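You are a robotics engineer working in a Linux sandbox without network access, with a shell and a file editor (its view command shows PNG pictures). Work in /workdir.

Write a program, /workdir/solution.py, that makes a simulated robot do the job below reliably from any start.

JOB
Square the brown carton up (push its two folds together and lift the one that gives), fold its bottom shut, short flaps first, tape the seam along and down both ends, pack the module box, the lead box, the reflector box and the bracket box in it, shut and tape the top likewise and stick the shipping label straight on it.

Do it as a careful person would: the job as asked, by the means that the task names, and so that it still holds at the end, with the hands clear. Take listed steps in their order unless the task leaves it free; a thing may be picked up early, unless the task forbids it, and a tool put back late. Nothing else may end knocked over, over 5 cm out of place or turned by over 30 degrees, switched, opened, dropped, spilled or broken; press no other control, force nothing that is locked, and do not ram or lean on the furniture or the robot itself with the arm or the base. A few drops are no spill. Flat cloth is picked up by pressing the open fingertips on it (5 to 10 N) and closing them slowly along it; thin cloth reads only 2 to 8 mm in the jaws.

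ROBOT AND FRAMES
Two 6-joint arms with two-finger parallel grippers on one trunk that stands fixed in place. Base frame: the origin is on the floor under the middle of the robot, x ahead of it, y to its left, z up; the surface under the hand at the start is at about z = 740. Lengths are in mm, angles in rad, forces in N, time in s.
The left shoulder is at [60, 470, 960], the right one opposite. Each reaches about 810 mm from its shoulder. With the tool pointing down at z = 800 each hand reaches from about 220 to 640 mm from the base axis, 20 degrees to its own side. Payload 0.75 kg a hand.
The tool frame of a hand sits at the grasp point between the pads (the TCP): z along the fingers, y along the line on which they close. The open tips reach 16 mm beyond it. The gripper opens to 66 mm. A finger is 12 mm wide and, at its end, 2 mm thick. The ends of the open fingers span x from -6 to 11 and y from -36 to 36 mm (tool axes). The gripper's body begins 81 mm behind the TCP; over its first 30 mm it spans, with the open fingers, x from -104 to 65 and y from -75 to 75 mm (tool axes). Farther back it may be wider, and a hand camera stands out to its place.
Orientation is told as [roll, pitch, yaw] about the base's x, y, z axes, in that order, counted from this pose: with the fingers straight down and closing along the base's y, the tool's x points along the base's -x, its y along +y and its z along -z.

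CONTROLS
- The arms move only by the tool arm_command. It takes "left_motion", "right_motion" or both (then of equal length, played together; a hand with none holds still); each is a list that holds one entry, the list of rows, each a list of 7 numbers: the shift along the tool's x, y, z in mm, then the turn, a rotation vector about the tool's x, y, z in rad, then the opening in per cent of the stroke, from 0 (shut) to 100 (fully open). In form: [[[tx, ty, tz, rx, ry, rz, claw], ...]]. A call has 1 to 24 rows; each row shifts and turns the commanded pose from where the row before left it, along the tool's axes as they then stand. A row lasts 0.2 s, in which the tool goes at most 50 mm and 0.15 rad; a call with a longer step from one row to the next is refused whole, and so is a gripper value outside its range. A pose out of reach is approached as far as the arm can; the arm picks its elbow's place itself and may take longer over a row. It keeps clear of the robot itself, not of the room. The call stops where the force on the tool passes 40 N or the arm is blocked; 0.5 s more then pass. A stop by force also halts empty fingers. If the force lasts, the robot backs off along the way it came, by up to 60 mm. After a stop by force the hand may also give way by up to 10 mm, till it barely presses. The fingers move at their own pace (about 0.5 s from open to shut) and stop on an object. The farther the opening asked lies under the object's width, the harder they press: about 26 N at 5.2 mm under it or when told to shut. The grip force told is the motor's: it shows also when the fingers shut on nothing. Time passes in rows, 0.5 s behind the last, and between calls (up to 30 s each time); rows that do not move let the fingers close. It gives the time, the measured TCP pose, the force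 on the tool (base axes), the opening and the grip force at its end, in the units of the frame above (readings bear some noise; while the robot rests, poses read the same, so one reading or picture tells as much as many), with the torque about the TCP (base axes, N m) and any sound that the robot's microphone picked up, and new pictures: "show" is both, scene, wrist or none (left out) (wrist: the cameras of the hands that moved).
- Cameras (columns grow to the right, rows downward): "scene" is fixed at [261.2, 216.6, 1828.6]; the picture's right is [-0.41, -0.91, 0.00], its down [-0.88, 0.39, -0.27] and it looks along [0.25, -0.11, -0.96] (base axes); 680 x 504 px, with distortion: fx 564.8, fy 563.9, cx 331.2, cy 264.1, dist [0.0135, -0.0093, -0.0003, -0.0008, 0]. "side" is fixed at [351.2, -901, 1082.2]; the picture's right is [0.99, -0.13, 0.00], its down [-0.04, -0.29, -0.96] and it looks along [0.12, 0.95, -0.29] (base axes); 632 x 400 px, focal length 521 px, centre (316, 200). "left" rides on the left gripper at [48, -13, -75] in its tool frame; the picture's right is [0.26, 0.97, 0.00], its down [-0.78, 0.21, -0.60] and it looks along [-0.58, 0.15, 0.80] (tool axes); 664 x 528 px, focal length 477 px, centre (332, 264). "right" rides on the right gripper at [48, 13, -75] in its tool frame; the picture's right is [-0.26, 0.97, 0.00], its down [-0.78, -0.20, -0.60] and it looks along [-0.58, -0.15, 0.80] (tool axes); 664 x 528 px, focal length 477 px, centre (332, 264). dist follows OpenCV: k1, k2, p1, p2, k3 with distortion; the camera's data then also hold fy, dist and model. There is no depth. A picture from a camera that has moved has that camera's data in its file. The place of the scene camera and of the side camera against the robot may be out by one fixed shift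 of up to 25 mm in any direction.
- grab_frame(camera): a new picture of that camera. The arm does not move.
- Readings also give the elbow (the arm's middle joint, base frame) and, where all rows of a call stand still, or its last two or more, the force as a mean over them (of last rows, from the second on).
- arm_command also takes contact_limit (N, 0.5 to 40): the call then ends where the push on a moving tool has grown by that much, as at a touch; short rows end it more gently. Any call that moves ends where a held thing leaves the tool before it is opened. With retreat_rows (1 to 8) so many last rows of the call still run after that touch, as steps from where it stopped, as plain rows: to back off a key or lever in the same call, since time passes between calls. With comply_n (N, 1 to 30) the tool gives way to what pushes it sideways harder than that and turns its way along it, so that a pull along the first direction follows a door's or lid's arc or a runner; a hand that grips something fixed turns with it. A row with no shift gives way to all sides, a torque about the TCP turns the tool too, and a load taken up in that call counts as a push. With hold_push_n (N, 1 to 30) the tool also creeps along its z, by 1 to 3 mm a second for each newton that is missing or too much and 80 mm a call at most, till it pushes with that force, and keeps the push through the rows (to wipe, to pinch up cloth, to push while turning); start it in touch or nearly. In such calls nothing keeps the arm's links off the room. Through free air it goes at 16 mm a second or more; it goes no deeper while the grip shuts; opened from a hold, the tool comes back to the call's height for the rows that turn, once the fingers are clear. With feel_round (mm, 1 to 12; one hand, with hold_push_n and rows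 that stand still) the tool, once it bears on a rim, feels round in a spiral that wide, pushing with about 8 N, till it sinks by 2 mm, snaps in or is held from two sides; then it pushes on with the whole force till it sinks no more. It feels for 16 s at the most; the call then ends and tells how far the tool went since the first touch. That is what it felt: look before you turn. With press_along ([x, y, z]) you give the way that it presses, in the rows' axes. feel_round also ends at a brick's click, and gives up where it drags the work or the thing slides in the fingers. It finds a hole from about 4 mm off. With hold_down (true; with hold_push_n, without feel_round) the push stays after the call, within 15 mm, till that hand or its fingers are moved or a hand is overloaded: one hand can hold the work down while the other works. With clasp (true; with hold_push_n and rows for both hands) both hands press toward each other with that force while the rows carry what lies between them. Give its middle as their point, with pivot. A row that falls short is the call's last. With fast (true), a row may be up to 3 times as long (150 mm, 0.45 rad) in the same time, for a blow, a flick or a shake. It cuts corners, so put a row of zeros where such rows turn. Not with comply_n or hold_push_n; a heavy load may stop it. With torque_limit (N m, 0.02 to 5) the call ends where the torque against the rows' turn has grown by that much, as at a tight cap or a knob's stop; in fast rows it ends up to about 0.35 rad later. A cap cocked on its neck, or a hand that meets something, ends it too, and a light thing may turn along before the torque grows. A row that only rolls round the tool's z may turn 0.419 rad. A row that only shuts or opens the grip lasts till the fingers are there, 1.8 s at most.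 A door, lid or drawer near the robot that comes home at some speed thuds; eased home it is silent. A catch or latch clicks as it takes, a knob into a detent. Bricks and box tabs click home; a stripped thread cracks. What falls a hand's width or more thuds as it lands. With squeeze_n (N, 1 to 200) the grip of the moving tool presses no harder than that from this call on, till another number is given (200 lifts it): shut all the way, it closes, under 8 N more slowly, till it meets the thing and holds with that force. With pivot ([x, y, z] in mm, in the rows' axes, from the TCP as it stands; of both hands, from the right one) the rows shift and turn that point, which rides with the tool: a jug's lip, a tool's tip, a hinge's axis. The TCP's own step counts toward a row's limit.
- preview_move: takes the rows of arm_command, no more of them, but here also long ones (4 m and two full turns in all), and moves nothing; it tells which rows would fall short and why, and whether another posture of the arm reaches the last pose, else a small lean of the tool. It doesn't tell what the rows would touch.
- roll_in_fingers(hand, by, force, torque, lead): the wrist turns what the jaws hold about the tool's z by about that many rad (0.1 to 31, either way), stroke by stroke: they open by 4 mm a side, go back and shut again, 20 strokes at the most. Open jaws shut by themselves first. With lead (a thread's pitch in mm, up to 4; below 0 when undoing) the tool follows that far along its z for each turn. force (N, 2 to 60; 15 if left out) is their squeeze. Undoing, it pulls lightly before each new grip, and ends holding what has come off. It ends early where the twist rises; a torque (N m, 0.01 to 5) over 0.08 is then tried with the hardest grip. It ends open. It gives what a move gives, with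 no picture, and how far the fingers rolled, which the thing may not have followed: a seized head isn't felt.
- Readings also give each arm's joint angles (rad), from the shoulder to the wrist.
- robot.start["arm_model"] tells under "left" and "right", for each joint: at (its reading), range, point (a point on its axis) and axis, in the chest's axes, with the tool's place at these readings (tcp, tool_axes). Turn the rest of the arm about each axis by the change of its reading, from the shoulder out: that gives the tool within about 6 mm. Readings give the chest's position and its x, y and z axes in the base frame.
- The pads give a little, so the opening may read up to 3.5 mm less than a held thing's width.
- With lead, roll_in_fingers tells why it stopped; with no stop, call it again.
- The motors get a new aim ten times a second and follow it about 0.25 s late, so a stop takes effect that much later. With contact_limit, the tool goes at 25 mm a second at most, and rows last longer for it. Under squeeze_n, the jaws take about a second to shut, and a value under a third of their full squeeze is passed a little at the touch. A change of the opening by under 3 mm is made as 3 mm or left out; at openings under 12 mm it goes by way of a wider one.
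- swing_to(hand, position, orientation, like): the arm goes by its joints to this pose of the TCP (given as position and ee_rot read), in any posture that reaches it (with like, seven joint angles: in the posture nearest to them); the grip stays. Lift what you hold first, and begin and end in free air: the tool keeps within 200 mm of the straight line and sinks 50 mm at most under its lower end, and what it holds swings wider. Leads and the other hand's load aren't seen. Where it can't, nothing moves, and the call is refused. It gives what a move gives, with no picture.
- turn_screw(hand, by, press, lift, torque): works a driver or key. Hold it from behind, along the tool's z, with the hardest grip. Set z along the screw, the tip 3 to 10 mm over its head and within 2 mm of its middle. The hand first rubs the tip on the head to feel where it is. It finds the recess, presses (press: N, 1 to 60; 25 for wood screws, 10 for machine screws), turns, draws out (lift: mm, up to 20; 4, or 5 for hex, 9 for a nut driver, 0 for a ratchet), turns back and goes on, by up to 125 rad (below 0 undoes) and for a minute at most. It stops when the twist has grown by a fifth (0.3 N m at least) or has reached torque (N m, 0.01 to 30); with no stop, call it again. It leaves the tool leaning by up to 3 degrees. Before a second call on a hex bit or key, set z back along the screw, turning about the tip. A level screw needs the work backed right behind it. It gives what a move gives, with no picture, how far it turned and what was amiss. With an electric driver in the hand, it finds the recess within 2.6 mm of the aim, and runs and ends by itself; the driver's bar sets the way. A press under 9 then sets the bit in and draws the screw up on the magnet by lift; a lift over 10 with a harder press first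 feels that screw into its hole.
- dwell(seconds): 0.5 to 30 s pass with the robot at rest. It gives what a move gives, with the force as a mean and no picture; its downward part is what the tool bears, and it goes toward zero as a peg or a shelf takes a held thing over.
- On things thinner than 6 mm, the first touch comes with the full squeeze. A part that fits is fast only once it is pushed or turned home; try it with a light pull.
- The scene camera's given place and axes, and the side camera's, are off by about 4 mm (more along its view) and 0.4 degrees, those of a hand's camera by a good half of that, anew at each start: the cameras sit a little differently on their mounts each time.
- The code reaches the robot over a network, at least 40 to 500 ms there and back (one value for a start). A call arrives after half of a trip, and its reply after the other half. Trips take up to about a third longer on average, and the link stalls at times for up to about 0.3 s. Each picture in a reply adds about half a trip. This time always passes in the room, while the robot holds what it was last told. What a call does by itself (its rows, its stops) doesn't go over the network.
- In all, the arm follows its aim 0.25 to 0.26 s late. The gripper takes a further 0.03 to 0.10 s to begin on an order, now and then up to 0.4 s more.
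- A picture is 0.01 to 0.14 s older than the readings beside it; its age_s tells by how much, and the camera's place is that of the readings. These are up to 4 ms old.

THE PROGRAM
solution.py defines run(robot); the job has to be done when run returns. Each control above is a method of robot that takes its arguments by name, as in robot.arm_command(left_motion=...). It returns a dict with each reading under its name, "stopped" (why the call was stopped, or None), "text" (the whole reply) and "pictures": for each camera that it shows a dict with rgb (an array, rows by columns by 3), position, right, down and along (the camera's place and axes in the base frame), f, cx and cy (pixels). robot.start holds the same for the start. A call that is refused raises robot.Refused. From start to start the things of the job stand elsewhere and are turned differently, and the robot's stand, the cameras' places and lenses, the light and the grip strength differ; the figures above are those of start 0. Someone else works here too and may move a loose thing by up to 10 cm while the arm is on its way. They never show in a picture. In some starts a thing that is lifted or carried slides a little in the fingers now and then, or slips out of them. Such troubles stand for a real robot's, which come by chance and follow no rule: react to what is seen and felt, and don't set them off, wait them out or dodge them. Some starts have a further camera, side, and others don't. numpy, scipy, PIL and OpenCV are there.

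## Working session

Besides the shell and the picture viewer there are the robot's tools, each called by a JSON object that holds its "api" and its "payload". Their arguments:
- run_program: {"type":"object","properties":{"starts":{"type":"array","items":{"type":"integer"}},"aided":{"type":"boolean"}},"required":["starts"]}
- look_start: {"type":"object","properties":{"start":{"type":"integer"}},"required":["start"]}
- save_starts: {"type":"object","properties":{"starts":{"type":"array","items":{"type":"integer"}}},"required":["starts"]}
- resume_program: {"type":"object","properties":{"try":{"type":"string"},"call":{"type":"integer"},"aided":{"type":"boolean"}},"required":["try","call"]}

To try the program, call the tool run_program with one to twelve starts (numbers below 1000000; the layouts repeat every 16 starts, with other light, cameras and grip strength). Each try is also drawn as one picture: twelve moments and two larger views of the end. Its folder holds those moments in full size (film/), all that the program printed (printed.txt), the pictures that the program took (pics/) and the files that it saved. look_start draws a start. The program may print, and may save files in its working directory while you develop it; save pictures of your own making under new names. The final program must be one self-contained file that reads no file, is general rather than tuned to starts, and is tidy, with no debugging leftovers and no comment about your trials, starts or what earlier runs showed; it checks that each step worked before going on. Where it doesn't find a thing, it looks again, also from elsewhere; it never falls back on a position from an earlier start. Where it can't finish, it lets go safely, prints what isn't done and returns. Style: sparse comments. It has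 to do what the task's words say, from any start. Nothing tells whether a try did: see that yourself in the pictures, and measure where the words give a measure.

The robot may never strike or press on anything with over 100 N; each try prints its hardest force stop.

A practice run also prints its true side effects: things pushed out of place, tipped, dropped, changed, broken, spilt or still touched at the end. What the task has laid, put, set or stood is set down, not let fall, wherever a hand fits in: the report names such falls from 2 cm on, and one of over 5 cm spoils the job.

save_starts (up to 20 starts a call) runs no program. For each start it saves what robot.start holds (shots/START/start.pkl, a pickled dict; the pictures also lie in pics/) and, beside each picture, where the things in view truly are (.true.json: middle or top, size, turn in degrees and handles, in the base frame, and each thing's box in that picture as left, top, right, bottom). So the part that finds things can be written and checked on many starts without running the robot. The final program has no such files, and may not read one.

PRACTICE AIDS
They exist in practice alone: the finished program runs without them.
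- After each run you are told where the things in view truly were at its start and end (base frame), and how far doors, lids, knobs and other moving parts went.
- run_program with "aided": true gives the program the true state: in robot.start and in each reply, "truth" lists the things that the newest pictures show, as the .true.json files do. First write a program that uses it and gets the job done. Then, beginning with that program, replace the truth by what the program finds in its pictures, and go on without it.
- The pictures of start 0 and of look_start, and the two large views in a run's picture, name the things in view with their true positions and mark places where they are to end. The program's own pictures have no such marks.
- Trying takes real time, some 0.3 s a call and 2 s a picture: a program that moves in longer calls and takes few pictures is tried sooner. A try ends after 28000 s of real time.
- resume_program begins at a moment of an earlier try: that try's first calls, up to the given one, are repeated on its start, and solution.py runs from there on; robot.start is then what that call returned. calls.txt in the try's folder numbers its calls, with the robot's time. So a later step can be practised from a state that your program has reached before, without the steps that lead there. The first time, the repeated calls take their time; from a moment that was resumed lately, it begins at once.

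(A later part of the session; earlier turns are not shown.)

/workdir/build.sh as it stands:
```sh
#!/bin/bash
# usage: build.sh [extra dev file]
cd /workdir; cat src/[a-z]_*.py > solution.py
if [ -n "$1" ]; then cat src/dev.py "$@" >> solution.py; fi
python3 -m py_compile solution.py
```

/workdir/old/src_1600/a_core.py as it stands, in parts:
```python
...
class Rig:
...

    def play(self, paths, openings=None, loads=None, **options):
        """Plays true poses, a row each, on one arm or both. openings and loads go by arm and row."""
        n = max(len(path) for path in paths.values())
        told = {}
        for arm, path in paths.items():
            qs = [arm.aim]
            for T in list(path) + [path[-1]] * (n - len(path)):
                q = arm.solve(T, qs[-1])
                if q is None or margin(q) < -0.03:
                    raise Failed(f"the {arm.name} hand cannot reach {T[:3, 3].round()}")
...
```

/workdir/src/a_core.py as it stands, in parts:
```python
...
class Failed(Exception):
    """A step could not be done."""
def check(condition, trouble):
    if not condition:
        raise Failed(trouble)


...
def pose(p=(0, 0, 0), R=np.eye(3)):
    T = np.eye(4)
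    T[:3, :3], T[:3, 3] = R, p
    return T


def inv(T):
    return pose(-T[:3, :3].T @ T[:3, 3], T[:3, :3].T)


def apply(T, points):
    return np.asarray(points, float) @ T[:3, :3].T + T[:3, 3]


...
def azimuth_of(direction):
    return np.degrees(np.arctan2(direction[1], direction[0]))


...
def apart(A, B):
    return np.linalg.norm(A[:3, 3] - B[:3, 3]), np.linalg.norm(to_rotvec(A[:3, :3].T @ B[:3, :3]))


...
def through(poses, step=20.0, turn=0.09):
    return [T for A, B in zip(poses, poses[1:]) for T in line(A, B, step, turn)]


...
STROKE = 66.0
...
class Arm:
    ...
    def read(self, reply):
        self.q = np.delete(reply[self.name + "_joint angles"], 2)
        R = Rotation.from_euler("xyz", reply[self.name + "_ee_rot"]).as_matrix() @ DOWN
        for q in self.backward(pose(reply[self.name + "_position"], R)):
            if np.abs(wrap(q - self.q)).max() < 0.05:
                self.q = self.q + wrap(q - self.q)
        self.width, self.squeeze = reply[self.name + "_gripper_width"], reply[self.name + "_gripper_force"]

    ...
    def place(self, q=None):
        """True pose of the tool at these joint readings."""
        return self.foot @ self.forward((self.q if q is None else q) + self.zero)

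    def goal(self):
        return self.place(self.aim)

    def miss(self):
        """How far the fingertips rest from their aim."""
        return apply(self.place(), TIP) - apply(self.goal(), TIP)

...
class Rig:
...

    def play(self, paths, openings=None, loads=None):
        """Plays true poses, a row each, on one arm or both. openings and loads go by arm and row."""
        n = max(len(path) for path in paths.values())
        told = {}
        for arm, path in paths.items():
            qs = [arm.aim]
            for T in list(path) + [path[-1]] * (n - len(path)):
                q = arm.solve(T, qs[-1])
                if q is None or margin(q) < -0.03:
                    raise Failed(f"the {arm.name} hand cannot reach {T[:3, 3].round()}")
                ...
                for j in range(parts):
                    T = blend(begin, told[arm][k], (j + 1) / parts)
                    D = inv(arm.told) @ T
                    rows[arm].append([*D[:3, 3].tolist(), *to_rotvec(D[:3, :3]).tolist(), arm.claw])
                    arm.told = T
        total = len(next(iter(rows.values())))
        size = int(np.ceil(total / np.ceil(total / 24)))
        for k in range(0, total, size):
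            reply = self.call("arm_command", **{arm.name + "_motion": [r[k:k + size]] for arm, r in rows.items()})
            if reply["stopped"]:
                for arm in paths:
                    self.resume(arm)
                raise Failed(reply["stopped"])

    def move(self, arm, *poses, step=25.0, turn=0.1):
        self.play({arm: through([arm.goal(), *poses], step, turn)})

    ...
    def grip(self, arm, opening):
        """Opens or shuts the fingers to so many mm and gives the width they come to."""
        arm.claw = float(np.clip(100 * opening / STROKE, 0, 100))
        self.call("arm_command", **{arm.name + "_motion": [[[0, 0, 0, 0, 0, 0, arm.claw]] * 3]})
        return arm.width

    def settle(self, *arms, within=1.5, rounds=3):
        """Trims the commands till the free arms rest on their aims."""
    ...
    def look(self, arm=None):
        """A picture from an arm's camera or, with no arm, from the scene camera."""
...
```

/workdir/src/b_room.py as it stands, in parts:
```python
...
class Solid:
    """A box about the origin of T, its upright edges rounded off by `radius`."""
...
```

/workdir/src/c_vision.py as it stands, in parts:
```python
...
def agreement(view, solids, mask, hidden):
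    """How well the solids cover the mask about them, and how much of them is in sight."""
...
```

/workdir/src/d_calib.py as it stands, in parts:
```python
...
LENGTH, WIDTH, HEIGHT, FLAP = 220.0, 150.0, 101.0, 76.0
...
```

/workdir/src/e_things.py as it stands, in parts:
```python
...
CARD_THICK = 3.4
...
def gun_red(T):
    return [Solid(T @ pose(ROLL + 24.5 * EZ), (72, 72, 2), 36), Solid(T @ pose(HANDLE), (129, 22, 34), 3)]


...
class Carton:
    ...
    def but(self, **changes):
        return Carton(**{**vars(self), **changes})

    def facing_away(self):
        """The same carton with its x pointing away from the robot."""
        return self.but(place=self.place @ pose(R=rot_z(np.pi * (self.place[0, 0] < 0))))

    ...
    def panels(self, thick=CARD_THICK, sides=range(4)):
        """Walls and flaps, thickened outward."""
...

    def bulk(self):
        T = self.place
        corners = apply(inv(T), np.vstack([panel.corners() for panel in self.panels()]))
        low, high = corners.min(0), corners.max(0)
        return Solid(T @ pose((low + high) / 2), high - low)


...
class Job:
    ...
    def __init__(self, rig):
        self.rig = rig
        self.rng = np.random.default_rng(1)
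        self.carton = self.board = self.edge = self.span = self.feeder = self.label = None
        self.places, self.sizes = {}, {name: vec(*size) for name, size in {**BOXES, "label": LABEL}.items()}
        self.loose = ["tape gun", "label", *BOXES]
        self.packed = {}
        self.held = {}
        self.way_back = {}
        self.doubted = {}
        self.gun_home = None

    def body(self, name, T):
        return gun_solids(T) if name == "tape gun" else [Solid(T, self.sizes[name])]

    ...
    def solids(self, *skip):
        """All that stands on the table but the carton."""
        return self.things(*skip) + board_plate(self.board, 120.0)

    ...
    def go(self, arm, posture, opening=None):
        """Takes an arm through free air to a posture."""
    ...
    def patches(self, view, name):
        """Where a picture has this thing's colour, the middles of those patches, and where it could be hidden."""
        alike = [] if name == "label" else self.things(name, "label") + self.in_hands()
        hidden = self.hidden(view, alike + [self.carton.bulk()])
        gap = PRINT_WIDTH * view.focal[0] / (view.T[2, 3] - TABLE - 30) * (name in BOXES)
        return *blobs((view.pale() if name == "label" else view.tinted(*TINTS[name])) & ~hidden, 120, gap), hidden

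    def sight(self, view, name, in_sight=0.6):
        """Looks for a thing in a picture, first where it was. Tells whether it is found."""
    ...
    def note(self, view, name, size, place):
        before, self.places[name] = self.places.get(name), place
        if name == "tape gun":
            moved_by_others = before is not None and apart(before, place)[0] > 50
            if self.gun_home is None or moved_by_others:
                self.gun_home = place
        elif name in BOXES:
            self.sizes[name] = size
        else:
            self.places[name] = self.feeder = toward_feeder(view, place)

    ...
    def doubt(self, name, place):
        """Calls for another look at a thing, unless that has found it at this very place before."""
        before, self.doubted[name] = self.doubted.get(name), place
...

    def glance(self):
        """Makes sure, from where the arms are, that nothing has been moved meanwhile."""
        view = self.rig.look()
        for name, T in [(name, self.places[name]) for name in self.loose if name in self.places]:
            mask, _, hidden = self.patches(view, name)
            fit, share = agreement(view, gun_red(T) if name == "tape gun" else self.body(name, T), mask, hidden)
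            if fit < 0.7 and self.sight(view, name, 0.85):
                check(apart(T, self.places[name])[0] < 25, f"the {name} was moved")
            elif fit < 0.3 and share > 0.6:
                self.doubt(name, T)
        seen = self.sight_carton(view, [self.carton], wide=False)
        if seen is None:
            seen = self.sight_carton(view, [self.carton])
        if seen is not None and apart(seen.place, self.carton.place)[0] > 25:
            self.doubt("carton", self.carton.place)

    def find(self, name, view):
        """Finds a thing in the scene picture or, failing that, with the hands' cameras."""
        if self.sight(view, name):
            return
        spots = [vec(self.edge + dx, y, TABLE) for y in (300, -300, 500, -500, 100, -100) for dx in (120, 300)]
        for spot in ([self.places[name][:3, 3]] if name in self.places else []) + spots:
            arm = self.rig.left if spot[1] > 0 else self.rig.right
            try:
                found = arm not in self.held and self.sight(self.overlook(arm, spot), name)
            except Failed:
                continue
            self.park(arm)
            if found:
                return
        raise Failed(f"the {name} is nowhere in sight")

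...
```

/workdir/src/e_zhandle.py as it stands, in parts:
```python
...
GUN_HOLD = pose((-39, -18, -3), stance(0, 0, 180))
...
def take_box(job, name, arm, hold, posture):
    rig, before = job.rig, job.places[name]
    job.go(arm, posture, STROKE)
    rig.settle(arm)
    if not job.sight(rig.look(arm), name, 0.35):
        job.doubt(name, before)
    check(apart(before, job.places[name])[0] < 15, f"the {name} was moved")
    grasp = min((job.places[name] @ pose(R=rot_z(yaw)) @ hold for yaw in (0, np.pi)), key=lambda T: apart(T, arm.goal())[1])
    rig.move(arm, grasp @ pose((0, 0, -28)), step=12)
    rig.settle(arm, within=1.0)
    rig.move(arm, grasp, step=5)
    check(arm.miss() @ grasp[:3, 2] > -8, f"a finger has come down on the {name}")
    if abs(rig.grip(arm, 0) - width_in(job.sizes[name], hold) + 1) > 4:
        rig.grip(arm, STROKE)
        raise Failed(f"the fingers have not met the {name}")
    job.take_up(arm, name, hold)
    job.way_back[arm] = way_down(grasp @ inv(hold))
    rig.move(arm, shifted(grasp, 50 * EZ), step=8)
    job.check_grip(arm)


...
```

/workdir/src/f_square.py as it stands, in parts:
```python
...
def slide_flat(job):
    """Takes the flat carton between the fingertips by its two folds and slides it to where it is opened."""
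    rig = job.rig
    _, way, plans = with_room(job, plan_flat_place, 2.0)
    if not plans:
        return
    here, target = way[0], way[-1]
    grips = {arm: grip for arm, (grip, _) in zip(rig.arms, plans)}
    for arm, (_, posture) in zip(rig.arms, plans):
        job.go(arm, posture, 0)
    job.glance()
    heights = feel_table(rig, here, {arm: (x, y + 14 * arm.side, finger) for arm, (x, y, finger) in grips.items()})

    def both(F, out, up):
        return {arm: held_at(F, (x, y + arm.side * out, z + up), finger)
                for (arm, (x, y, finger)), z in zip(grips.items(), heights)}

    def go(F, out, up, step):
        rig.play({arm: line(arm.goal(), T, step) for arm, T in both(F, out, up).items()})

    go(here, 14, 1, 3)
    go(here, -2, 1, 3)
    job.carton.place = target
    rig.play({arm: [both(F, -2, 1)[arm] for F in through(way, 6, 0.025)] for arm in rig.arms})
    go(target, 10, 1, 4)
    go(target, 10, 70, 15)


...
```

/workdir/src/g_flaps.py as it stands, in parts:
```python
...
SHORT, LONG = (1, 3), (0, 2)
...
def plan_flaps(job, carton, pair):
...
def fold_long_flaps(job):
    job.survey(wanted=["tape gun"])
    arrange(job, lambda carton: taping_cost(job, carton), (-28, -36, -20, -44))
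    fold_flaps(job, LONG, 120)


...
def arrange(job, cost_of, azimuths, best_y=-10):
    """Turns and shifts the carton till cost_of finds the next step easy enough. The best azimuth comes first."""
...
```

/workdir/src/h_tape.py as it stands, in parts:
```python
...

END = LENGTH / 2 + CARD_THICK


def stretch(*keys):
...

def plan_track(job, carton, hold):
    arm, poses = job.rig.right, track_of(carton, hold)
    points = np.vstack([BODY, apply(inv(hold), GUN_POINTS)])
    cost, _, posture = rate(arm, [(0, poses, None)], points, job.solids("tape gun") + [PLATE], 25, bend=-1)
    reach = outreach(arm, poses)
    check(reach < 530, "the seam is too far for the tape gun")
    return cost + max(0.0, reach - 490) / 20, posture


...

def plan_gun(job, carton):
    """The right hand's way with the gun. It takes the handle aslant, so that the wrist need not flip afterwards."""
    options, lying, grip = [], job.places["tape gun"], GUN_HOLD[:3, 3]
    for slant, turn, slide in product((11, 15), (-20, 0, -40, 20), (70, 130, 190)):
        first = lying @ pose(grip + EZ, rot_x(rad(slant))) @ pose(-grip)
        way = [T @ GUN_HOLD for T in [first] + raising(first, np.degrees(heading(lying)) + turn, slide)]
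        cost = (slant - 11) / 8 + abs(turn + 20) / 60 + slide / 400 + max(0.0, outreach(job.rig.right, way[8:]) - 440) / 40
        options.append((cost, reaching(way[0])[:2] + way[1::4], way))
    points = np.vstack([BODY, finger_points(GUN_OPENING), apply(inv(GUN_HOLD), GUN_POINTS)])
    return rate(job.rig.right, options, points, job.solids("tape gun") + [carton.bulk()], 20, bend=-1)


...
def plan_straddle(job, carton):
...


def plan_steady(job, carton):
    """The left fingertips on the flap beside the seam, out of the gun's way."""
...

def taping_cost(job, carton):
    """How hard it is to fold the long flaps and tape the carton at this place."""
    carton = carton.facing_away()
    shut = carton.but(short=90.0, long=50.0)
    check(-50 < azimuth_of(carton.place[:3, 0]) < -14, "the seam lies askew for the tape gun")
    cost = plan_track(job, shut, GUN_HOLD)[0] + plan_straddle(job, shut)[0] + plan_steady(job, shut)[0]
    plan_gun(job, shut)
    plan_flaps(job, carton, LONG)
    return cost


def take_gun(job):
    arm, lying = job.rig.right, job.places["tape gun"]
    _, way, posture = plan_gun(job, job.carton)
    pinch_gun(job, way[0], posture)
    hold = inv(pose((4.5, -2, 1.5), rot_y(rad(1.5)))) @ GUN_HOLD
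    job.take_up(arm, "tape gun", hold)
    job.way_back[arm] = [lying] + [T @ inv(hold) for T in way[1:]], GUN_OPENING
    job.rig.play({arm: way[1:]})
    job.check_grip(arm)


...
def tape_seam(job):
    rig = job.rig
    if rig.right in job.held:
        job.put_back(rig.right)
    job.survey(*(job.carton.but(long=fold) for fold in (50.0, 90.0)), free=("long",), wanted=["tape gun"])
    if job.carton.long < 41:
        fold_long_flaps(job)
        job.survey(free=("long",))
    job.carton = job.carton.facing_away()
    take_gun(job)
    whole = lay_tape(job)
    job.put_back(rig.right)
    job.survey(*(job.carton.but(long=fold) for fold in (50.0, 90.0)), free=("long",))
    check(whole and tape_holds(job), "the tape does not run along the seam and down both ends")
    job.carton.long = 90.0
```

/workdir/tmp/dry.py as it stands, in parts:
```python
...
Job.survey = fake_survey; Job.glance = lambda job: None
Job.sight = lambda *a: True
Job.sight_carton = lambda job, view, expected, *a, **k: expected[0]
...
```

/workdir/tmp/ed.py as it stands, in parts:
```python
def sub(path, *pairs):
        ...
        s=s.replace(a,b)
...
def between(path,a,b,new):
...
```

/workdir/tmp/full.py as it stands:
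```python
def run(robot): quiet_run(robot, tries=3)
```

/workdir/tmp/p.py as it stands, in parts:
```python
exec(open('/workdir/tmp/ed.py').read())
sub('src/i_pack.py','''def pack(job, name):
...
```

```bash
cd /workdir; cat > tmp/e1.py <<'E'
exec(open('/workdir/tmp/ed.py').read())
sub('src/a_core.py',
 'def play(self, paths, openings=None, loads=None):\n        """Plays true poses, a row each, on one arm or both. openings and loads go by arm and row."""',
 'def play(self, paths, openings=None, loads=None, **options):\n        """Plays true poses, a row each, on one arm or both. openings and loads go by arm and row."""',
 'for arm, r in rows.items()})', 'for arm, r in rows.items()}, **options)',
 'def move(self, arm, *poses, step=25.0, turn=0.1):\n        self.play({arm: through([arm.goal(), *poses], step, turn)})',
 'def move(self, arm, *poses, step=25.0, turn=0.1, **options):\n        self.play({arm: through([arm.goal(), *poses], step, turn)}, **options)')
sub('src/f_square.py',
 '''    go(here, -2, 1, 3)
    job.carton.place = target
    rig.play({arm: [both(F, -2, 1)[arm] for F in through(way, 6, 0.025)] for arm in rig.arms})''',
 '''    go(here, -2, 1, 3)
    out = max(-2.0, (rig.left.miss() - rig.right.miss()) @ here[:3, 1] / 2 - 6)
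    go(here, out, 1, 3)
    job.carton.place = target
    rig.play({arm: [both(F, out, 1)[arm] for F in through(way, 6, 0.025)] for arm in rig.arms})''')
sub('src/e_things.py',
 '''    def bulk(self):
        T = self.place
        corners = apply(inv(T), np.vstack([panel.corners() for panel in self.panels()]))
        low, high = corners.min(0), corners.max(0)
        return Solid(T @ pose((low + high) / 2), high - low)
''',
 '''    def bulk(self, spare=0.0):
        T = self.place
        corners = apply(inv(T), np.vstack([panel.corners() for panel in self.panels()]))
        low, high = corners.min(0), corners.max(0)
        return Solid(T @ pose((low + high) / 2), high - low + 2 * spare)

    def cover(self):
        """Solids that cover it in a picture, with all that is in it."""
        if self.long > -20:
            return [self.bulk()]
        return self.panels(14) + [self.but(long=0.0).bulk()]
''',
 'hidden = self.hidden(view, alike + [self.carton.bulk()])', 'hidden = self.hidden(view, alike + self.carton.cover())',
 '''    def glance(self):
        """Makes sure, from where the arms are, that nothing has been moved meanwhile."""
        view = self.rig.look()
        for name, T in [(name, self.places[name]) for name in self.loose if name in self.places]:
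            mask, _, hidden = self.patches(view, name)
            fit, share = agreement(view, gun_red(T) if name == "tape gun" else self.body(name, T), mask, hidden)
''',
 '''    def still_there(self, view, name):
        """How well a picture shows a thing where it was, and how much of that place is in sight."""
        T, (mask, _, hidden) = self.places[name], self.patches(view, name)
        return agreement(view, gun_red(T) if name == "tape gun" else self.body(name, T), mask, hidden)

    def glance(self):
        """Makes sure, from where the arms are, that nothing has been moved meanwhile."""
        view = self.rig.look()
        for name, T in [(name, self.places[name]) for name in self.loose if name in self.places]:
            fit, share = self.still_there(view, name)
''',
 '''        """Finds a thing in the scene picture or, failing that, with the hands' cameras."""
        if self.sight(view, name):
            return
''',
 '''        """Finds a thing in the scene picture or, failing that, with the hands' cameras.
        One that the carton hides is taken to be where it was, till a hand has looked there in vain."""
        if self.sight(view, name):
            return
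        if name in self.places and name not in self.doubted and self.still_there(view, name)[1] < 0.6:
            return
''',
 '''        before, self.places[name] = self.places.get(name), place
''', '''        before, self.places[name] = self.places.get(name), place
        if name in self.doubted and apart(self.doubted[name], place)[0] > 8:
            del self.doubted[name]
''')
sub('src/e_zhandle.py',
 '''    rig.settle(arm, within=1.0)
    rig.move(arm, grasp, step=5)
    check(arm.miss()''',
 '''    rig.settle(arm, within=1.0)
    if job.still_there(rig.look(arm), name)[0] < 0.7:
        job.doubt(name, job.places[name])
    rig.move(arm, grasp, step=5, contact_limit=20)
    check(arm.miss()''')
sub('src/h_tape.py',
 'def plan_gun(job, carton):', 'def plan_gun(job, carton, spare=0.0):',
 'job.solids("tape gun") + [carton.bulk()], 20, bend=-1)', 'job.solids("tape gun") + [carton.bulk(spare)], 20, bend=-1)',
 '    plan_gun(job, shut)\n', '    plan_gun(job, shut, 9)\n',
 '''    job.carton = job.carton.facing_away()
    take_gun(job)
''', '''    try:
        taping_cost(job, job.carton, 0)
    except Failed:
        arrange(job, lambda carton: taping_cost(job, carton), TAPING_AZIMUTHS)
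    job.carton = job.carton.facing_away()
    take_gun(job)
''',
 'END = LENGTH / 2 + CARD_THICK\n', 'END = LENGTH / 2 + CARD_THICK\nTAPING_AZIMUTHS = (-28, -36, -20, -44)\n')
between('src/h_tape.py', 'def taping_cost(job, carton):', 'def take_gun(job):', '''def taping_cost(job, carton, spare=1.0):
    """How hard it is to tape the carton at this place; with spare, it may also end up a little off it."""
    shut = carton.facing_away().but(short=90.0, long=50.0)
    check(abs(azimuth_of(shut.place[:3, 0]) + 32) < 23 - 5 * spare, "the seam lies askew for the tape gun")
    cost = plan_track(job, shut, GUN_HOLD, 8 * spare)[0] + plan_straddle(job, shut)[0] + plan_steady(job, shut)[0]
    plan_gun(job, shut, 9 * spare)
    return cost


''')
sub('src/h_tape.py', 'def plan_track(job, carton, hold):', 'def plan_track(job, carton, hold, spare=0.0):',
 'check(reach < 530,', 'check(reach < 535 - spare,')
sub('src/g_flaps.py', '''    arrange(job, lambda carton: taping_cost(job, carton), (-28, -36, -20, -44))
''', '''    arrange(job, lambda carton: plan_flaps(job, carton, LONG) and taping_cost(job, carton), TAPING_AZIMUTHS)
''')
E
python3 tmp/e1.py; cat tmp/ed.py; grep -n "def take_gun" -B14 src/h_tape.py; grep -n "def miss" -A3 src/a_core.py
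```

```text
def sub(path, *pairs):
    path='/workdir/'+path; s=open(path).read()
    for a,b in zip(pairs[::2],pairs[1::2]):
        assert s.count(a)==1,(path,s.count(a),a)
        s=s.replace(a,b)
    open(path,'w').write(s)
def between(path,a,b,new):
    path='/workdir/'+path; s=open(path).read(); i=s.index(a); j=s.index(b,i) if b else len(s)
    open(path,'w').write(s[:i]+new+s[j:])
105-                     for out in (50, 0)]
106-            options.append(((90 + azimuth) / 60 - s / 100, poses, poses[1]))
107-    return rate(job.rig.left, options, SHUT_HAND, job.solids())
108-
109-
110-def taping_cost(job, carton, spare=1.0):
111-    """How hard it is to tape the carton at this place; with spare, it may also end up a little off it."""
112-    shut = carton.facing_away().but(short=90.0, long=50.0)
113-    check(abs(azimuth_of(shut.place[:3, 0]) + 32) < 23 - 5 * spare, "the seam lies askew for the tape gun")
114-    cost = plan_track(job, shut, GUN_HOLD, 8 * spare)[0] + plan_straddle(job, shut)[0] + plan_steady(job, shut)[0]
115-    plan_gun(job, shut, 9 * spare)
116-    return cost
117-
118-
119:def take_gun(job):
209:    def miss(self):
210-        """How far the fingertips rest from their aim."""
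211-        return apply(self.place(), TIP) - apply(self.goal(), TIP)
212-
```

```bash
cd /workdir; cat > tmp/e1.py <<'E'
exec(open('/workdir/tmp/ed.py').read())
sub('src/e_things.py',
 '''        One that the carton hides is taken to be where it was, till a hand has looked there in vain."""
        if self.sight(view, name):
            return
        if name in self.places and name not in self.doubted and self.still_there(view, name)[1] < 0.6:
            return
''', '''        One that the carton hides is taken to be where it was last seen, till a hand misses it there."""
        if self.sight(view, name) or name in self.places and self.still_there(view, name)[1] < 0.6:
            return
''',
 '''        if name in self.doubted and apart(self.doubted[name], place)[0] > 8:
            del self.doubted[name]
''', '',
 '''        for spot in ([self.places[name][:3, 3]] if name in self.places else []) + spots:
''', '''        last = self.last_seen.get(name)
        for spot in spots if last is None else [last] + sorted(spots, key=lambda spot: np.linalg.norm(spot - last)):
''',
 '''        before, self.places[name] = self.places.get(name), place
''', '''        before, self.places[name], self.last_seen[name] = self.places.get(name), place, place[:3, 3]
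''',
 '''        self.doubted = {}
''', '''        self.last_seen, self.doubted = {}, {}
''')
sub('src/e_zhandle.py', '''        rig.grip(arm, STROKE)
        raise Failed(f"the fingers have not met the {name}")''', '''        rig.grip(arm, STROKE)
        del job.places[name]
        raise Failed(f"the fingers have not met the {name}")''')
E
python3 tmp/e1.py; (python3 tmp/dry.py 0 1 2 3 4 5 6 7 > tmp/d1.txt 2>&1 &  python3 tmp/dry.py 8 9 10 11 12 13 14 15 > tmp/d2.txt 2>&1; wait); cat tmp/d1.txt tmp/d2.txt | cut -c1-200
```

```text
   (slide gun) [ 500. -300.    0.]
Traceback (most recent call last):
  File "/workdir/tmp/dry.py", line 69, in <module>
    for n in ns: dry(n, len(ns) == 1); sys.stdout.flush()
                 ~~~^^^^^^^^^^^^^^^^^
  File "/workdir/tmp/dry.py", line 60, in dry
    try: step[0](job, *step[1:])
         ~~~~~~~^^^^^^^^^^^^^^^^
  File "/workdir/src/i_pack.py", line 174, in pack
    put_in(job, name)
    ~~~~~~^^^^^^^^^^^
  File "/workdir/src/i_pack.py", line 154, in put_in
    arm = holding[0] if holding else pick(job, name)
                                     ~~~~^^^^^^^^^^^
  File "/workdir/src/i_pack.py", line 135, in pick
    take_box(job, name, *grasp)
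    ~~~~~~~~^^^^^^^^^^^^^^^^^^^
  File "/workdir/src/e_zhandle.py", line 56, in take_box
    if job.still_there(rig.look(arm), name)[0] < 0.7:
       ~~~~~~~~~~~~~~~^^^^^^^^^^^^^^^^^^^^^
  File "/workdir/src/e_things.py", line 301, in still_there
    T, (mask, _, hidden) = self.places[name], self.patches(view, name)
                                              ~~~~~~~~~~~~^^^^^^^^^^^^
  File "/workdir/src/e_things.py", line 211, in patches
    hidden = self.hidden(view, alike + self.carton.cover())
  File "/workdir/src/e_things.py", line 202, in hidden
    arms = [solid for arm in self.rig.arms if arm is not view.arm for solid in arm_solids(arm)]
                                                         ^^^^^^^^
AttributeError: 'NoneType' object has no attribute 'arm'
Traceback (most recent call last):
  File "/workdir/tmp/dry.py", line 69, in <module>
    for n in ns: dry(n, len(ns) == 1); sys.stdout.flush()
                 ~~~^^^^^^^^^^^^^^^^^
  File "/workdir/tmp/dry.py", line 60, in dry
    try: step[0](job, *step[1:])
         ~~~~~~~^^^^^^^^^^^^^^^^
  File "/workdir/src/i_pack.py", line 174, in pack
    put_in(job, name)
    ~~~~~~^^^^^^^^^^^
  File "/workdir/src/i_pack.py", line 154, in put_in
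    arm = holding[0] if holding else pick(job, name)
                                     ~~~~^^^^^^^^^^^
  File "/workdir/src/i_pack.py", line 135, in pick
    take_box(job, name, *grasp)
    ~~~~~~~~^^^^^^^^^^^^^^^^^^^
  File "/workdir/src/e_zhandle.py", line 56, in take_box
    if job.still_there(rig.look(arm), name)[0] < 0.7:
       ~~~~~~~~~~~~~~~^^^^^^^^^^^^^^^^^^^^^
  File "/workdir/src/e_things.py", line 301, in still_there
    T, (mask, _, hidden) = self.places[name], self.patches(view, name)
                                              ~~~~~~~~~~~~^^^^^^^^^^^^
  File "/workdir/src/e_things.py", line 211, in patches
    hidden = self.hidden(view, alike + self.carton.cover())
  File "/workdir/src/e_things.py", line 202, in hidden
    arms = [solid for arm in self.rig.arms if arm is not view.arm for solid in arm_solids(arm)]
                                                         ^^^^^^^^
AttributeError: 'NoneType' object has no attribute 'arm'
```

```bash
cd /workdir; sed -i 's/^Job.sight = lambda \*a: True/Job.sight = lambda *a: True; Job.still_there = lambda *a: (1, 1)/' tmp/dry.py; (python3 tmp/dry.py 0 1 2 3 4 5 6 7 > tmp/d1.txt 2>&1 &  python3 tmp/dry.py 8 9 10 11 12 13 14 15 > tmp/d2.txt 2>&1; wait); cat tmp/d1.txt tmp/d2.txt | cut -c1-130
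```

```text
   (slide gun) [ 500. -300.    0.]
   (slide gun) [ 470. -245.   14.]
0 ok 560 calls [387. -10.] az -36 103 th 90 short 88 long 90 {'mod': array([ 0., 44.]), 'lea': array([  0., -36.]), 'ref': array([
1 ok 519 calls [397. -10.] az -36 103 th 90 short 88 long 90 {'mod': array([ 0., 44.]), 'lea': array([  0., -36.]), 'ref': array([
2 ok 537 calls [399. -10.] az -36 103 th 90 short 88 long 90 {'mod': array([ 0., 44.]), 'lea': array([  0., -36.]), 'ref': array([
3 ok 541 calls [363.  14.] az -28 103 th 90 short 88 long 90 {'mod': array([ 0., 44.]), 'lea': array([  0., -36.]), 'ref': array([
   (draw near) lead box
   (draw near) lead box
4 ok 573 calls [403. -10.] az -36 103 th 90 short 88 long 90 {'mod': array([ 0., 44.]), 'lea': array([  0., -36.]), 'ref': array([
   (aside) lead box [480. 560. -24.]
5 ok 569 calls [363.  14.] az -28 103 th 90 short 88 long 90 {'mod': array([ 0., 44.]), 'lea': array([  0., -36.]), 'ref': array([
6 ok 555 calls [399. -10.] az -36 103 th 90 short 88 long 90 {'mod': array([ 0., 44.]), 'lea': array([  0., -36.]), 'ref': array([
7 ok 512 calls [381. -10.] az -28 103 th 90 short 88 long 90 {'mod': array([ 0., 44.]), 'lea': array([  0., -36.]), 'ref': array([
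   (aside) lead box [418. 400.  91.]
8 ok 600 calls [391. -10.] az -36 103 th 90 short 88 long 90 {'mod': array([ 0., 44.]), 'lea': array([  0., -36.]), 'ref': array([
9 ok 541 calls [399. -10.] az -36 103 th 90 short 88 long 90 {'mod': array([ 0., 44.]), 'lea': array([  0., -36.]), 'ref': array([
   (slide gun) [ 440. -420.    0.]
   (slide gun) [ 413. -384.   -3.]
10 ok 580 calls [399. -10.] az -36 103 th 90 short 88 long 90 {'mod': array([ 0., 44.]), 'lea': array([  0., -36.]), 'ref': array(
11 ok 542 calls [401. -10.] az -36 103 th 90 short 88 long 90 {'mod': array([ 0., 44.]), 'lea': array([  0., -36.]), 'ref': array(
12 ok 538 calls [397. -10.] az -36 103 th 90 short 88 long 90 {'mod': array([ 0., 44.]), 'lea': array([  0., -36.]), 'ref': array(
13 ok 558 calls [399. -10.] az -36 103 th 90 short 88 long 90 {'mod': array([ 0., 44.]), 'lea': array([  0., -36.]), 'ref': array(
14 ok 535 calls [397. -10.] az -36 103 th 90 short 88 long 90 {'mod': array([ 0., 44.]), 'lea': array([  0., -36.]), 'ref': array(
15 ok 538 calls [399. -10.] az -36 103 th 90 short 88 long 90 {'mod': array([ 0., 44.]), 'lea': array([  0., -36.]), 'ref': array(
```

```bash
cd /workdir; ./build.sh tmp/full.py
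```

```text
(no output)
```

{"api": "run_program", "payload": {"starts": [47,48,49,50,51,52,53,55,56,57,58,70], "aided": true}}

```text
start 47: the program ran to its end; ended at 1625 s after 651 calls; force stops 1, the hardest at 40 N; side effects: none; picture: runs/112_start47/film.png
truly, at the start (base frame, mm): brown carton middle [449.0, 54.0, 742.0], turned -92.0 degrees; module box middle [278.0, 418.0, 758.0], turned -91.0 degrees; brown carton inside top [404.0, 56.0, 818.0], turned -92.0 degrees; lead box middle [460.0, 279.0, 755.0], turned -127.0 degrees; reflector box middle [390.0, 435.0, 751.0], turned -119.0 degrees; bracket box middle [369.0, -460.0, 756.0], turned -141.0 degrees; shipping label middle [600.0, 267.0, 815.0], turned -97.0 degrees; brown carton back bottom flap middle [354.0, -92.0, 751.0], turned to 0.0 degrees (shut 90.0, open 0.0); brown carton right bottom flap middle [356.0, -128.0, 744.0], turned to -0.0 degrees (shut 90.0, open 0.0); brown carton back wall middle [443.0, -96.0, 751.0], turned to 178.0 degrees (shut 90.0, open 0.0); brown carton right wall middle [441.0, -131.0, 744.0], turned to 2.0 degrees (shut 90.0, open 0.0); brown carton front bottom flap middle [360.0, 57.0, 742.0], turned to 0.0 degrees (shut 90.0, open 0.0); brown carton left bottom flap middle [365.0, 92.0, 748.0], turned to 0.0 degrees (shut 90.0, open 0.0); brown carton back top flap middle [531.0, -99.0, 751.0], turned to 0.0 degrees (shut 90.0, open 0.0); brown carton left wall middle [450.0, 89.0, 748.0], turned to 2.0 degrees (shut 90.0, open 0.0); red tape gun middle [448.0, -302.0, 769.0], turned -10.0 degrees
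truly, at the end (base frame, mm): brown carton middle [396.0, -49.0, 792.0], turned 142.0 degrees; module box middle [468.0, 49.0, 765.0], turned 141.0 degrees; brown carton inside top [444.0, 12.0, 748.0], turned 142.0 degrees; lead box middle [422.0, -15.0, 758.0], turned -128.0 degrees; reflector box middle [422.0, -11.0, 784.0], turned -127.0 degrees; bracket box middle [425.0, -14.0, 811.0], turned 53.0 degrees; shipping label middle [600.0, 267.0, 815.0], turned -97.0 degrees
truly, parts that move: brown carton back bottom flap turns from 90 (shut) to 0 (open) degrees: 0 at the start, -7.9 to 90.3 on the way, 90 at the end; brown carton right bottom flap turns from 90 (shut) to 0 (open) degrees: -0 at the start, -0 to 141.1 on the way, 89.7 at the end; brown carton back wall turns from 90 (shut) to 0 (open) degrees: 178 at the start, 55.5 to 178 on the way, 92 at the end; brown carton right wall turns from 90 (shut) to 0 (open) degrees: 2 at the start, 2 to 124.5 on the way, 88 at the end; brown carton front bottom flap turns from 90 (shut) to 0 (open) degrees: 0 at the start, -2.4 to 90.3 on the way, 90 at the end; brown carton left bottom flap turns from 90 (shut) to 0 (open) degrees: 0 at the start, 0 to 139.5 on the way, 89.7 at the end; brown carton back top flap turns from 90 (shut) to 0 (open) degrees: 0 at the start, -97.8 to 83.8 on the way, 38 at the end; brown carton left wall turns from 90 (shut) to 0 (open) degrees: 2 at the start, 2 to 124.5 on the way, 88 at the end
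   #604 arm_command: stopped in row 2 (right hand): the force on the tool passed its limit at 40 N (the readings are from after the stop); the commanded pose is now the m
fold long flaps: stopped in row 2 (right hand): the force on the tool passed its limit at 40 N (the readings are from after the stop); the commanded pose is now the measu
fold long flaps: the carton is not as it should be
fold long flaps: the carton is not as it should be
GAVE UP Failed('the carton is not as it should be') ['fold_long_flaps:2001', 'survey:2979', 'survey:1388', 'check:22']
end [651] | true [([396.0, -49.0, 792.0], 142.0, 90)]

start 48: the program ran to its end; ended at 2077 s after 821 calls; force stops 0; side effects: none; picture: runs/112_start48/film.png
truly, at the start (base frame, mm): module box middle [348.0, 312.0, 758.0], turned -66.0 degrees; brown carton inside top [374.0, 66.0, 818.0], turned -65.0 degrees; lead box middle [496.0, 306.0, 755.0], turned 88.0 degrees; reflector box middle [594.0, 490.0, 751.0], turned -179.0 degrees; bracket box middle [415.0, -430.0, 756.0], turned 11.0 degrees; shipping label middle [661.0, 228.0, 815.0], turned -91.0 degrees; brown carton back bottom flap middle [398.0, -89.0, 751.0], turned to 0.0 degrees (shut 90.0, open 0.0); brown carton front bottom flap middle [334.0, 47.0, 742.0], turned to 0.0 degrees (shut 90.0, open 0.0); brown carton right bottom flap middle [416.0, -119.0, 744.0], turned to -0.0 degrees (shut 90.0, open 0.0); brown carton left bottom flap middle [322.0, 80.0, 748.0], turned to 0.0 degrees (shut 90.0, open 0.0); brown carton left top flap middle [476.0, 153.0, 748.0], turned to 0.0 degrees (shut 90.0, open 0.0); brown carton back wall middle [478.0, -51.0, 751.0], turned to 178.0 degrees (shut 90.0, open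 0.0); brown carton left wall middle [399.0, 116.0, 748.0], turned to 2.0 degrees (shut 90.0, open 0.0); brown carton front top flap middle [494.0, 123.0, 742.0], turned to 0.0 degrees (shut 90.0, open 0.0); label feeder middle [687.0, 227.0, 777.0], turned -91.0 degrees; red tape gun middle [470.0, -245.0, 769.0], turned 14.0 degrees
truly, at the end (base frame, mm): brown carton middle [373.0, -66.0, 792.0], turned 144.0 degrees; module box middle [442.0, 35.0, 765.0], turned -36.0 degrees; brown carton inside top [418.0, -4.0, 748.0], turned 144.0 degrees; lead box middle [396.0, -31.0, 758.0], turned -125.0 degrees; reflector box middle [398.0, -26.0, 784.0], turned -125.0 degrees; bracket box middle [402.0, -29.0, 811.0], turned -125.0 degrees; shipping label middle [434.0, 19.0, 845.0], turned -126.0 degrees
truly, parts that move: brown carton back bottom flap turns from 90 (shut) to 0 (open) degrees: 0 at the start, -7.7 to 90.3 on the way, 90 at the end; brown carton front bottom flap turns from 90 (shut) to 0 (open) degrees: 0 at the start, -0.9 to 90.3 on the way, 90 at the end; brown carton right bottom flap turns from 90 (shut) to 0 (open) degrees: -0 at the start, -0 to 140.4 on the way, 89.7 at the end; brown carton left bottom flap turns from 90 (shut) to 0 (open) degrees: 0 at the start, 0 to 142.3 on the way, 89.7 at the end; brown carton left top flap turns from 90 (shut) to 0 (open) degrees: 0 at the start, 0 to 136.4 on the way, 90 at the end; brown carton back wall turns from 90 (shut) to 0 (open) degrees: 178 at the start, 55.1 to 178 on the way, 91.2 at the end; brown carton left wall turns from 90 (shut) to 0 (open) degrees: 2 at the start, 2 to 124.9 on the way, 88.8 at the end; brown carton front top flap turns from 90 (shut) to 0 (open) degrees: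 0 at the start, -98.6 to 90.3 on the way, 90.2 at the end

start 49: the program ran to its end; ended at 1108 s after 449 calls; force stops 0; side effects: none; picture: runs/112_start49/film.png
truly, at the start (base frame, mm): brown carton middle [475.0, 155.0, 742.0], turned -90.0 degrees; module box middle [365.0, 415.0, 758.0], turned -88.0 degrees; brown carton inside top [430.0, 155.0, 818.0], turned -90.0 degrees; lead box middle [509.0, 433.0, 755.0], turned -116.0 degrees; reflector box middle [497.0, 560.0, 751.0], turned -174.0 degrees; bracket box middle [362.0, -408.0, 756.0], turned 43.0 degrees; shipping label middle [605.0, 370.0, 815.0], turned -90.0 degrees; brown carton left bottom flap middle [390.0, 190.0, 748.0], turned to 0.0 degrees (shut 90.0, open 0.0); brown carton left wall middle [475.0, 190.0, 748.0], turned to 2.0 degrees (shut 90.0, open 0.0); label feeder middle [631.0, 370.0, 777.0], turned -90.0 degrees; brown carton front bottom flap middle [386.0, 155.0, 742.0], turned to 0.0 degrees (shut 90.0, open 0.0); brown carton left top flap middle [560.0, 190.0, 748.0], turned to 0.0 degrees (shut 90.0, open 0.0); red tape gun middle [504.0, -209.0, 769.0], turned 0.0 degrees
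truly, at the end (base frame, mm): brown carton middle [394.0, -38.0, 792.0], turned 164.0 degrees; module box middle [422.0, 81.0, 765.0], turned 164.0 degrees; brown carton inside top [416.0, 36.0, 748.0], turned 164.0 degrees; lead box middle [509.0, 433.0, 755.0], turned -116.0 degrees; reflector box middle [497.0, 560.0, 751.0], turned -174.0 degrees; bracket box middle [362.0, -408.0, 756.0], turned 43.0 degrees; shipping label middle [605.0, 370.0, 815.0], turned -90.0 degrees; label feeder middle [631.0, 370.0, 777.0], turned -90.0 degrees; brown carton back top flap middle [440.0, 142.0, 865.0], turned to -55.5 degrees (shut 90.0, open 0.0); brown carton back wall middle [431.0, 111.0, 792.0], turned to 92.6 degrees (shut 90.0, open 0.0); brown carton back bottom flap middle [420.0, 75.0, 742.0], turned to 90.0 degrees (shut 90.0, open 0.0); brown carton right top flap middle [305.0, 68.0, 877.0], turned to -0.0 degrees (shut 90.0, open 0.0); brown carton left top flap middle [520.0, 6.0, 877.0], turned to 0.0 degrees (shut 90.0, open 0.0); brown carton right wall middle [305.0, 68.0, 792.0], turned to 87.4 degrees (shut 90.0, open 0.0); brown carton right bottom flap middle [342.0, 59.0, 745.0], turned to 89.8 degrees (shut 90.0, open 0.0); brown carton left wall middle [520.0, 6.0, 792.0], turned to 87.4 degrees (shut 90.0, open 0.0)
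truly, parts that move: brown carton left bottom flap turns from 90 (shut) to 0 (open) degrees: 0 at the start, 0 to 142.5 on the way, 89.8 at the end; brown carton left wall turns from 90 (shut) to 0 (open) degrees: 2 at the start, 2 to 123 on the way, 87.4 at the end; brown carton front bottom flap turns from 90 (shut) to 0 (open) degrees: 0 at the start, -1.6 to 90.3 on the way, 90.1 at the end; brown carton left top flap turns from 90 (shut) to 0 (open) degrees: 0 at the start, 0 to 0 on the way, 0 at the end; brown carton front top flap turns from 90 (shut) to 0 (open) degrees: 0 at the start, -99.4 to 2.6 on the way, -56.7 at the end; brown carton back top flap turns from 90 (shut) to 0 (open) degrees: 0 at the start, -99.9 to 2.5 on the way, -55.5 at the end; brown carton back wall turns from 90 (shut) to 0 (open) degrees: 178 at the start, 57 to 178 on the way, 92.6 at the end; brown carton back bottom flap turns from 90 (shut) to 0 (open) degrees: 0 at the start, -7.1 to 90.3 on the way, 90 at the end
   #421 arm_command: stopped in row 6 (left hand): the force on the tool changed by as much as was asked; the commanded pose now lies on the row's line, as far along as t
pack: stopped in row 6 (left hand): the force on the tool changed by as much as was asked; the commanded pose now lies on the row's line, as far along as the tool got
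   #432 arm_command: stopped in row 6 (left hand): the force on the tool changed by as much as was asked; the commanded pose now lies on the row's line, as far along as t
pack: stopped in row 6 (left hand): the force on the tool changed by as much as was asked; the commanded pose now lies on the row's line, as far along as the tool got
   #446 arm_command: stopped in row 6 (left hand): the force on the tool changed by as much as was asked; the commanded pose now lies on the row's line, as far along as t
pack: stopped in row 6 (left hand): the force on the tool changed by as much as was asked; the commanded pose now lies on the row's line, as far along as the tool got
GAVE UP Failed("stopped in row 6 (left hand): the force on the tool changed by as much as was asked; the commanded pose now lies on the row's line, as far along as the to
end [449] | true [413.  37. 792.] az -16 axis [  0   0 100] th 87 bb=90 bt=-56 rb=90

start 50: the program ran to its end; ended at 1760 s after 712 calls; force stops 0; side effects: none; picture: runs/112_start50/film.png
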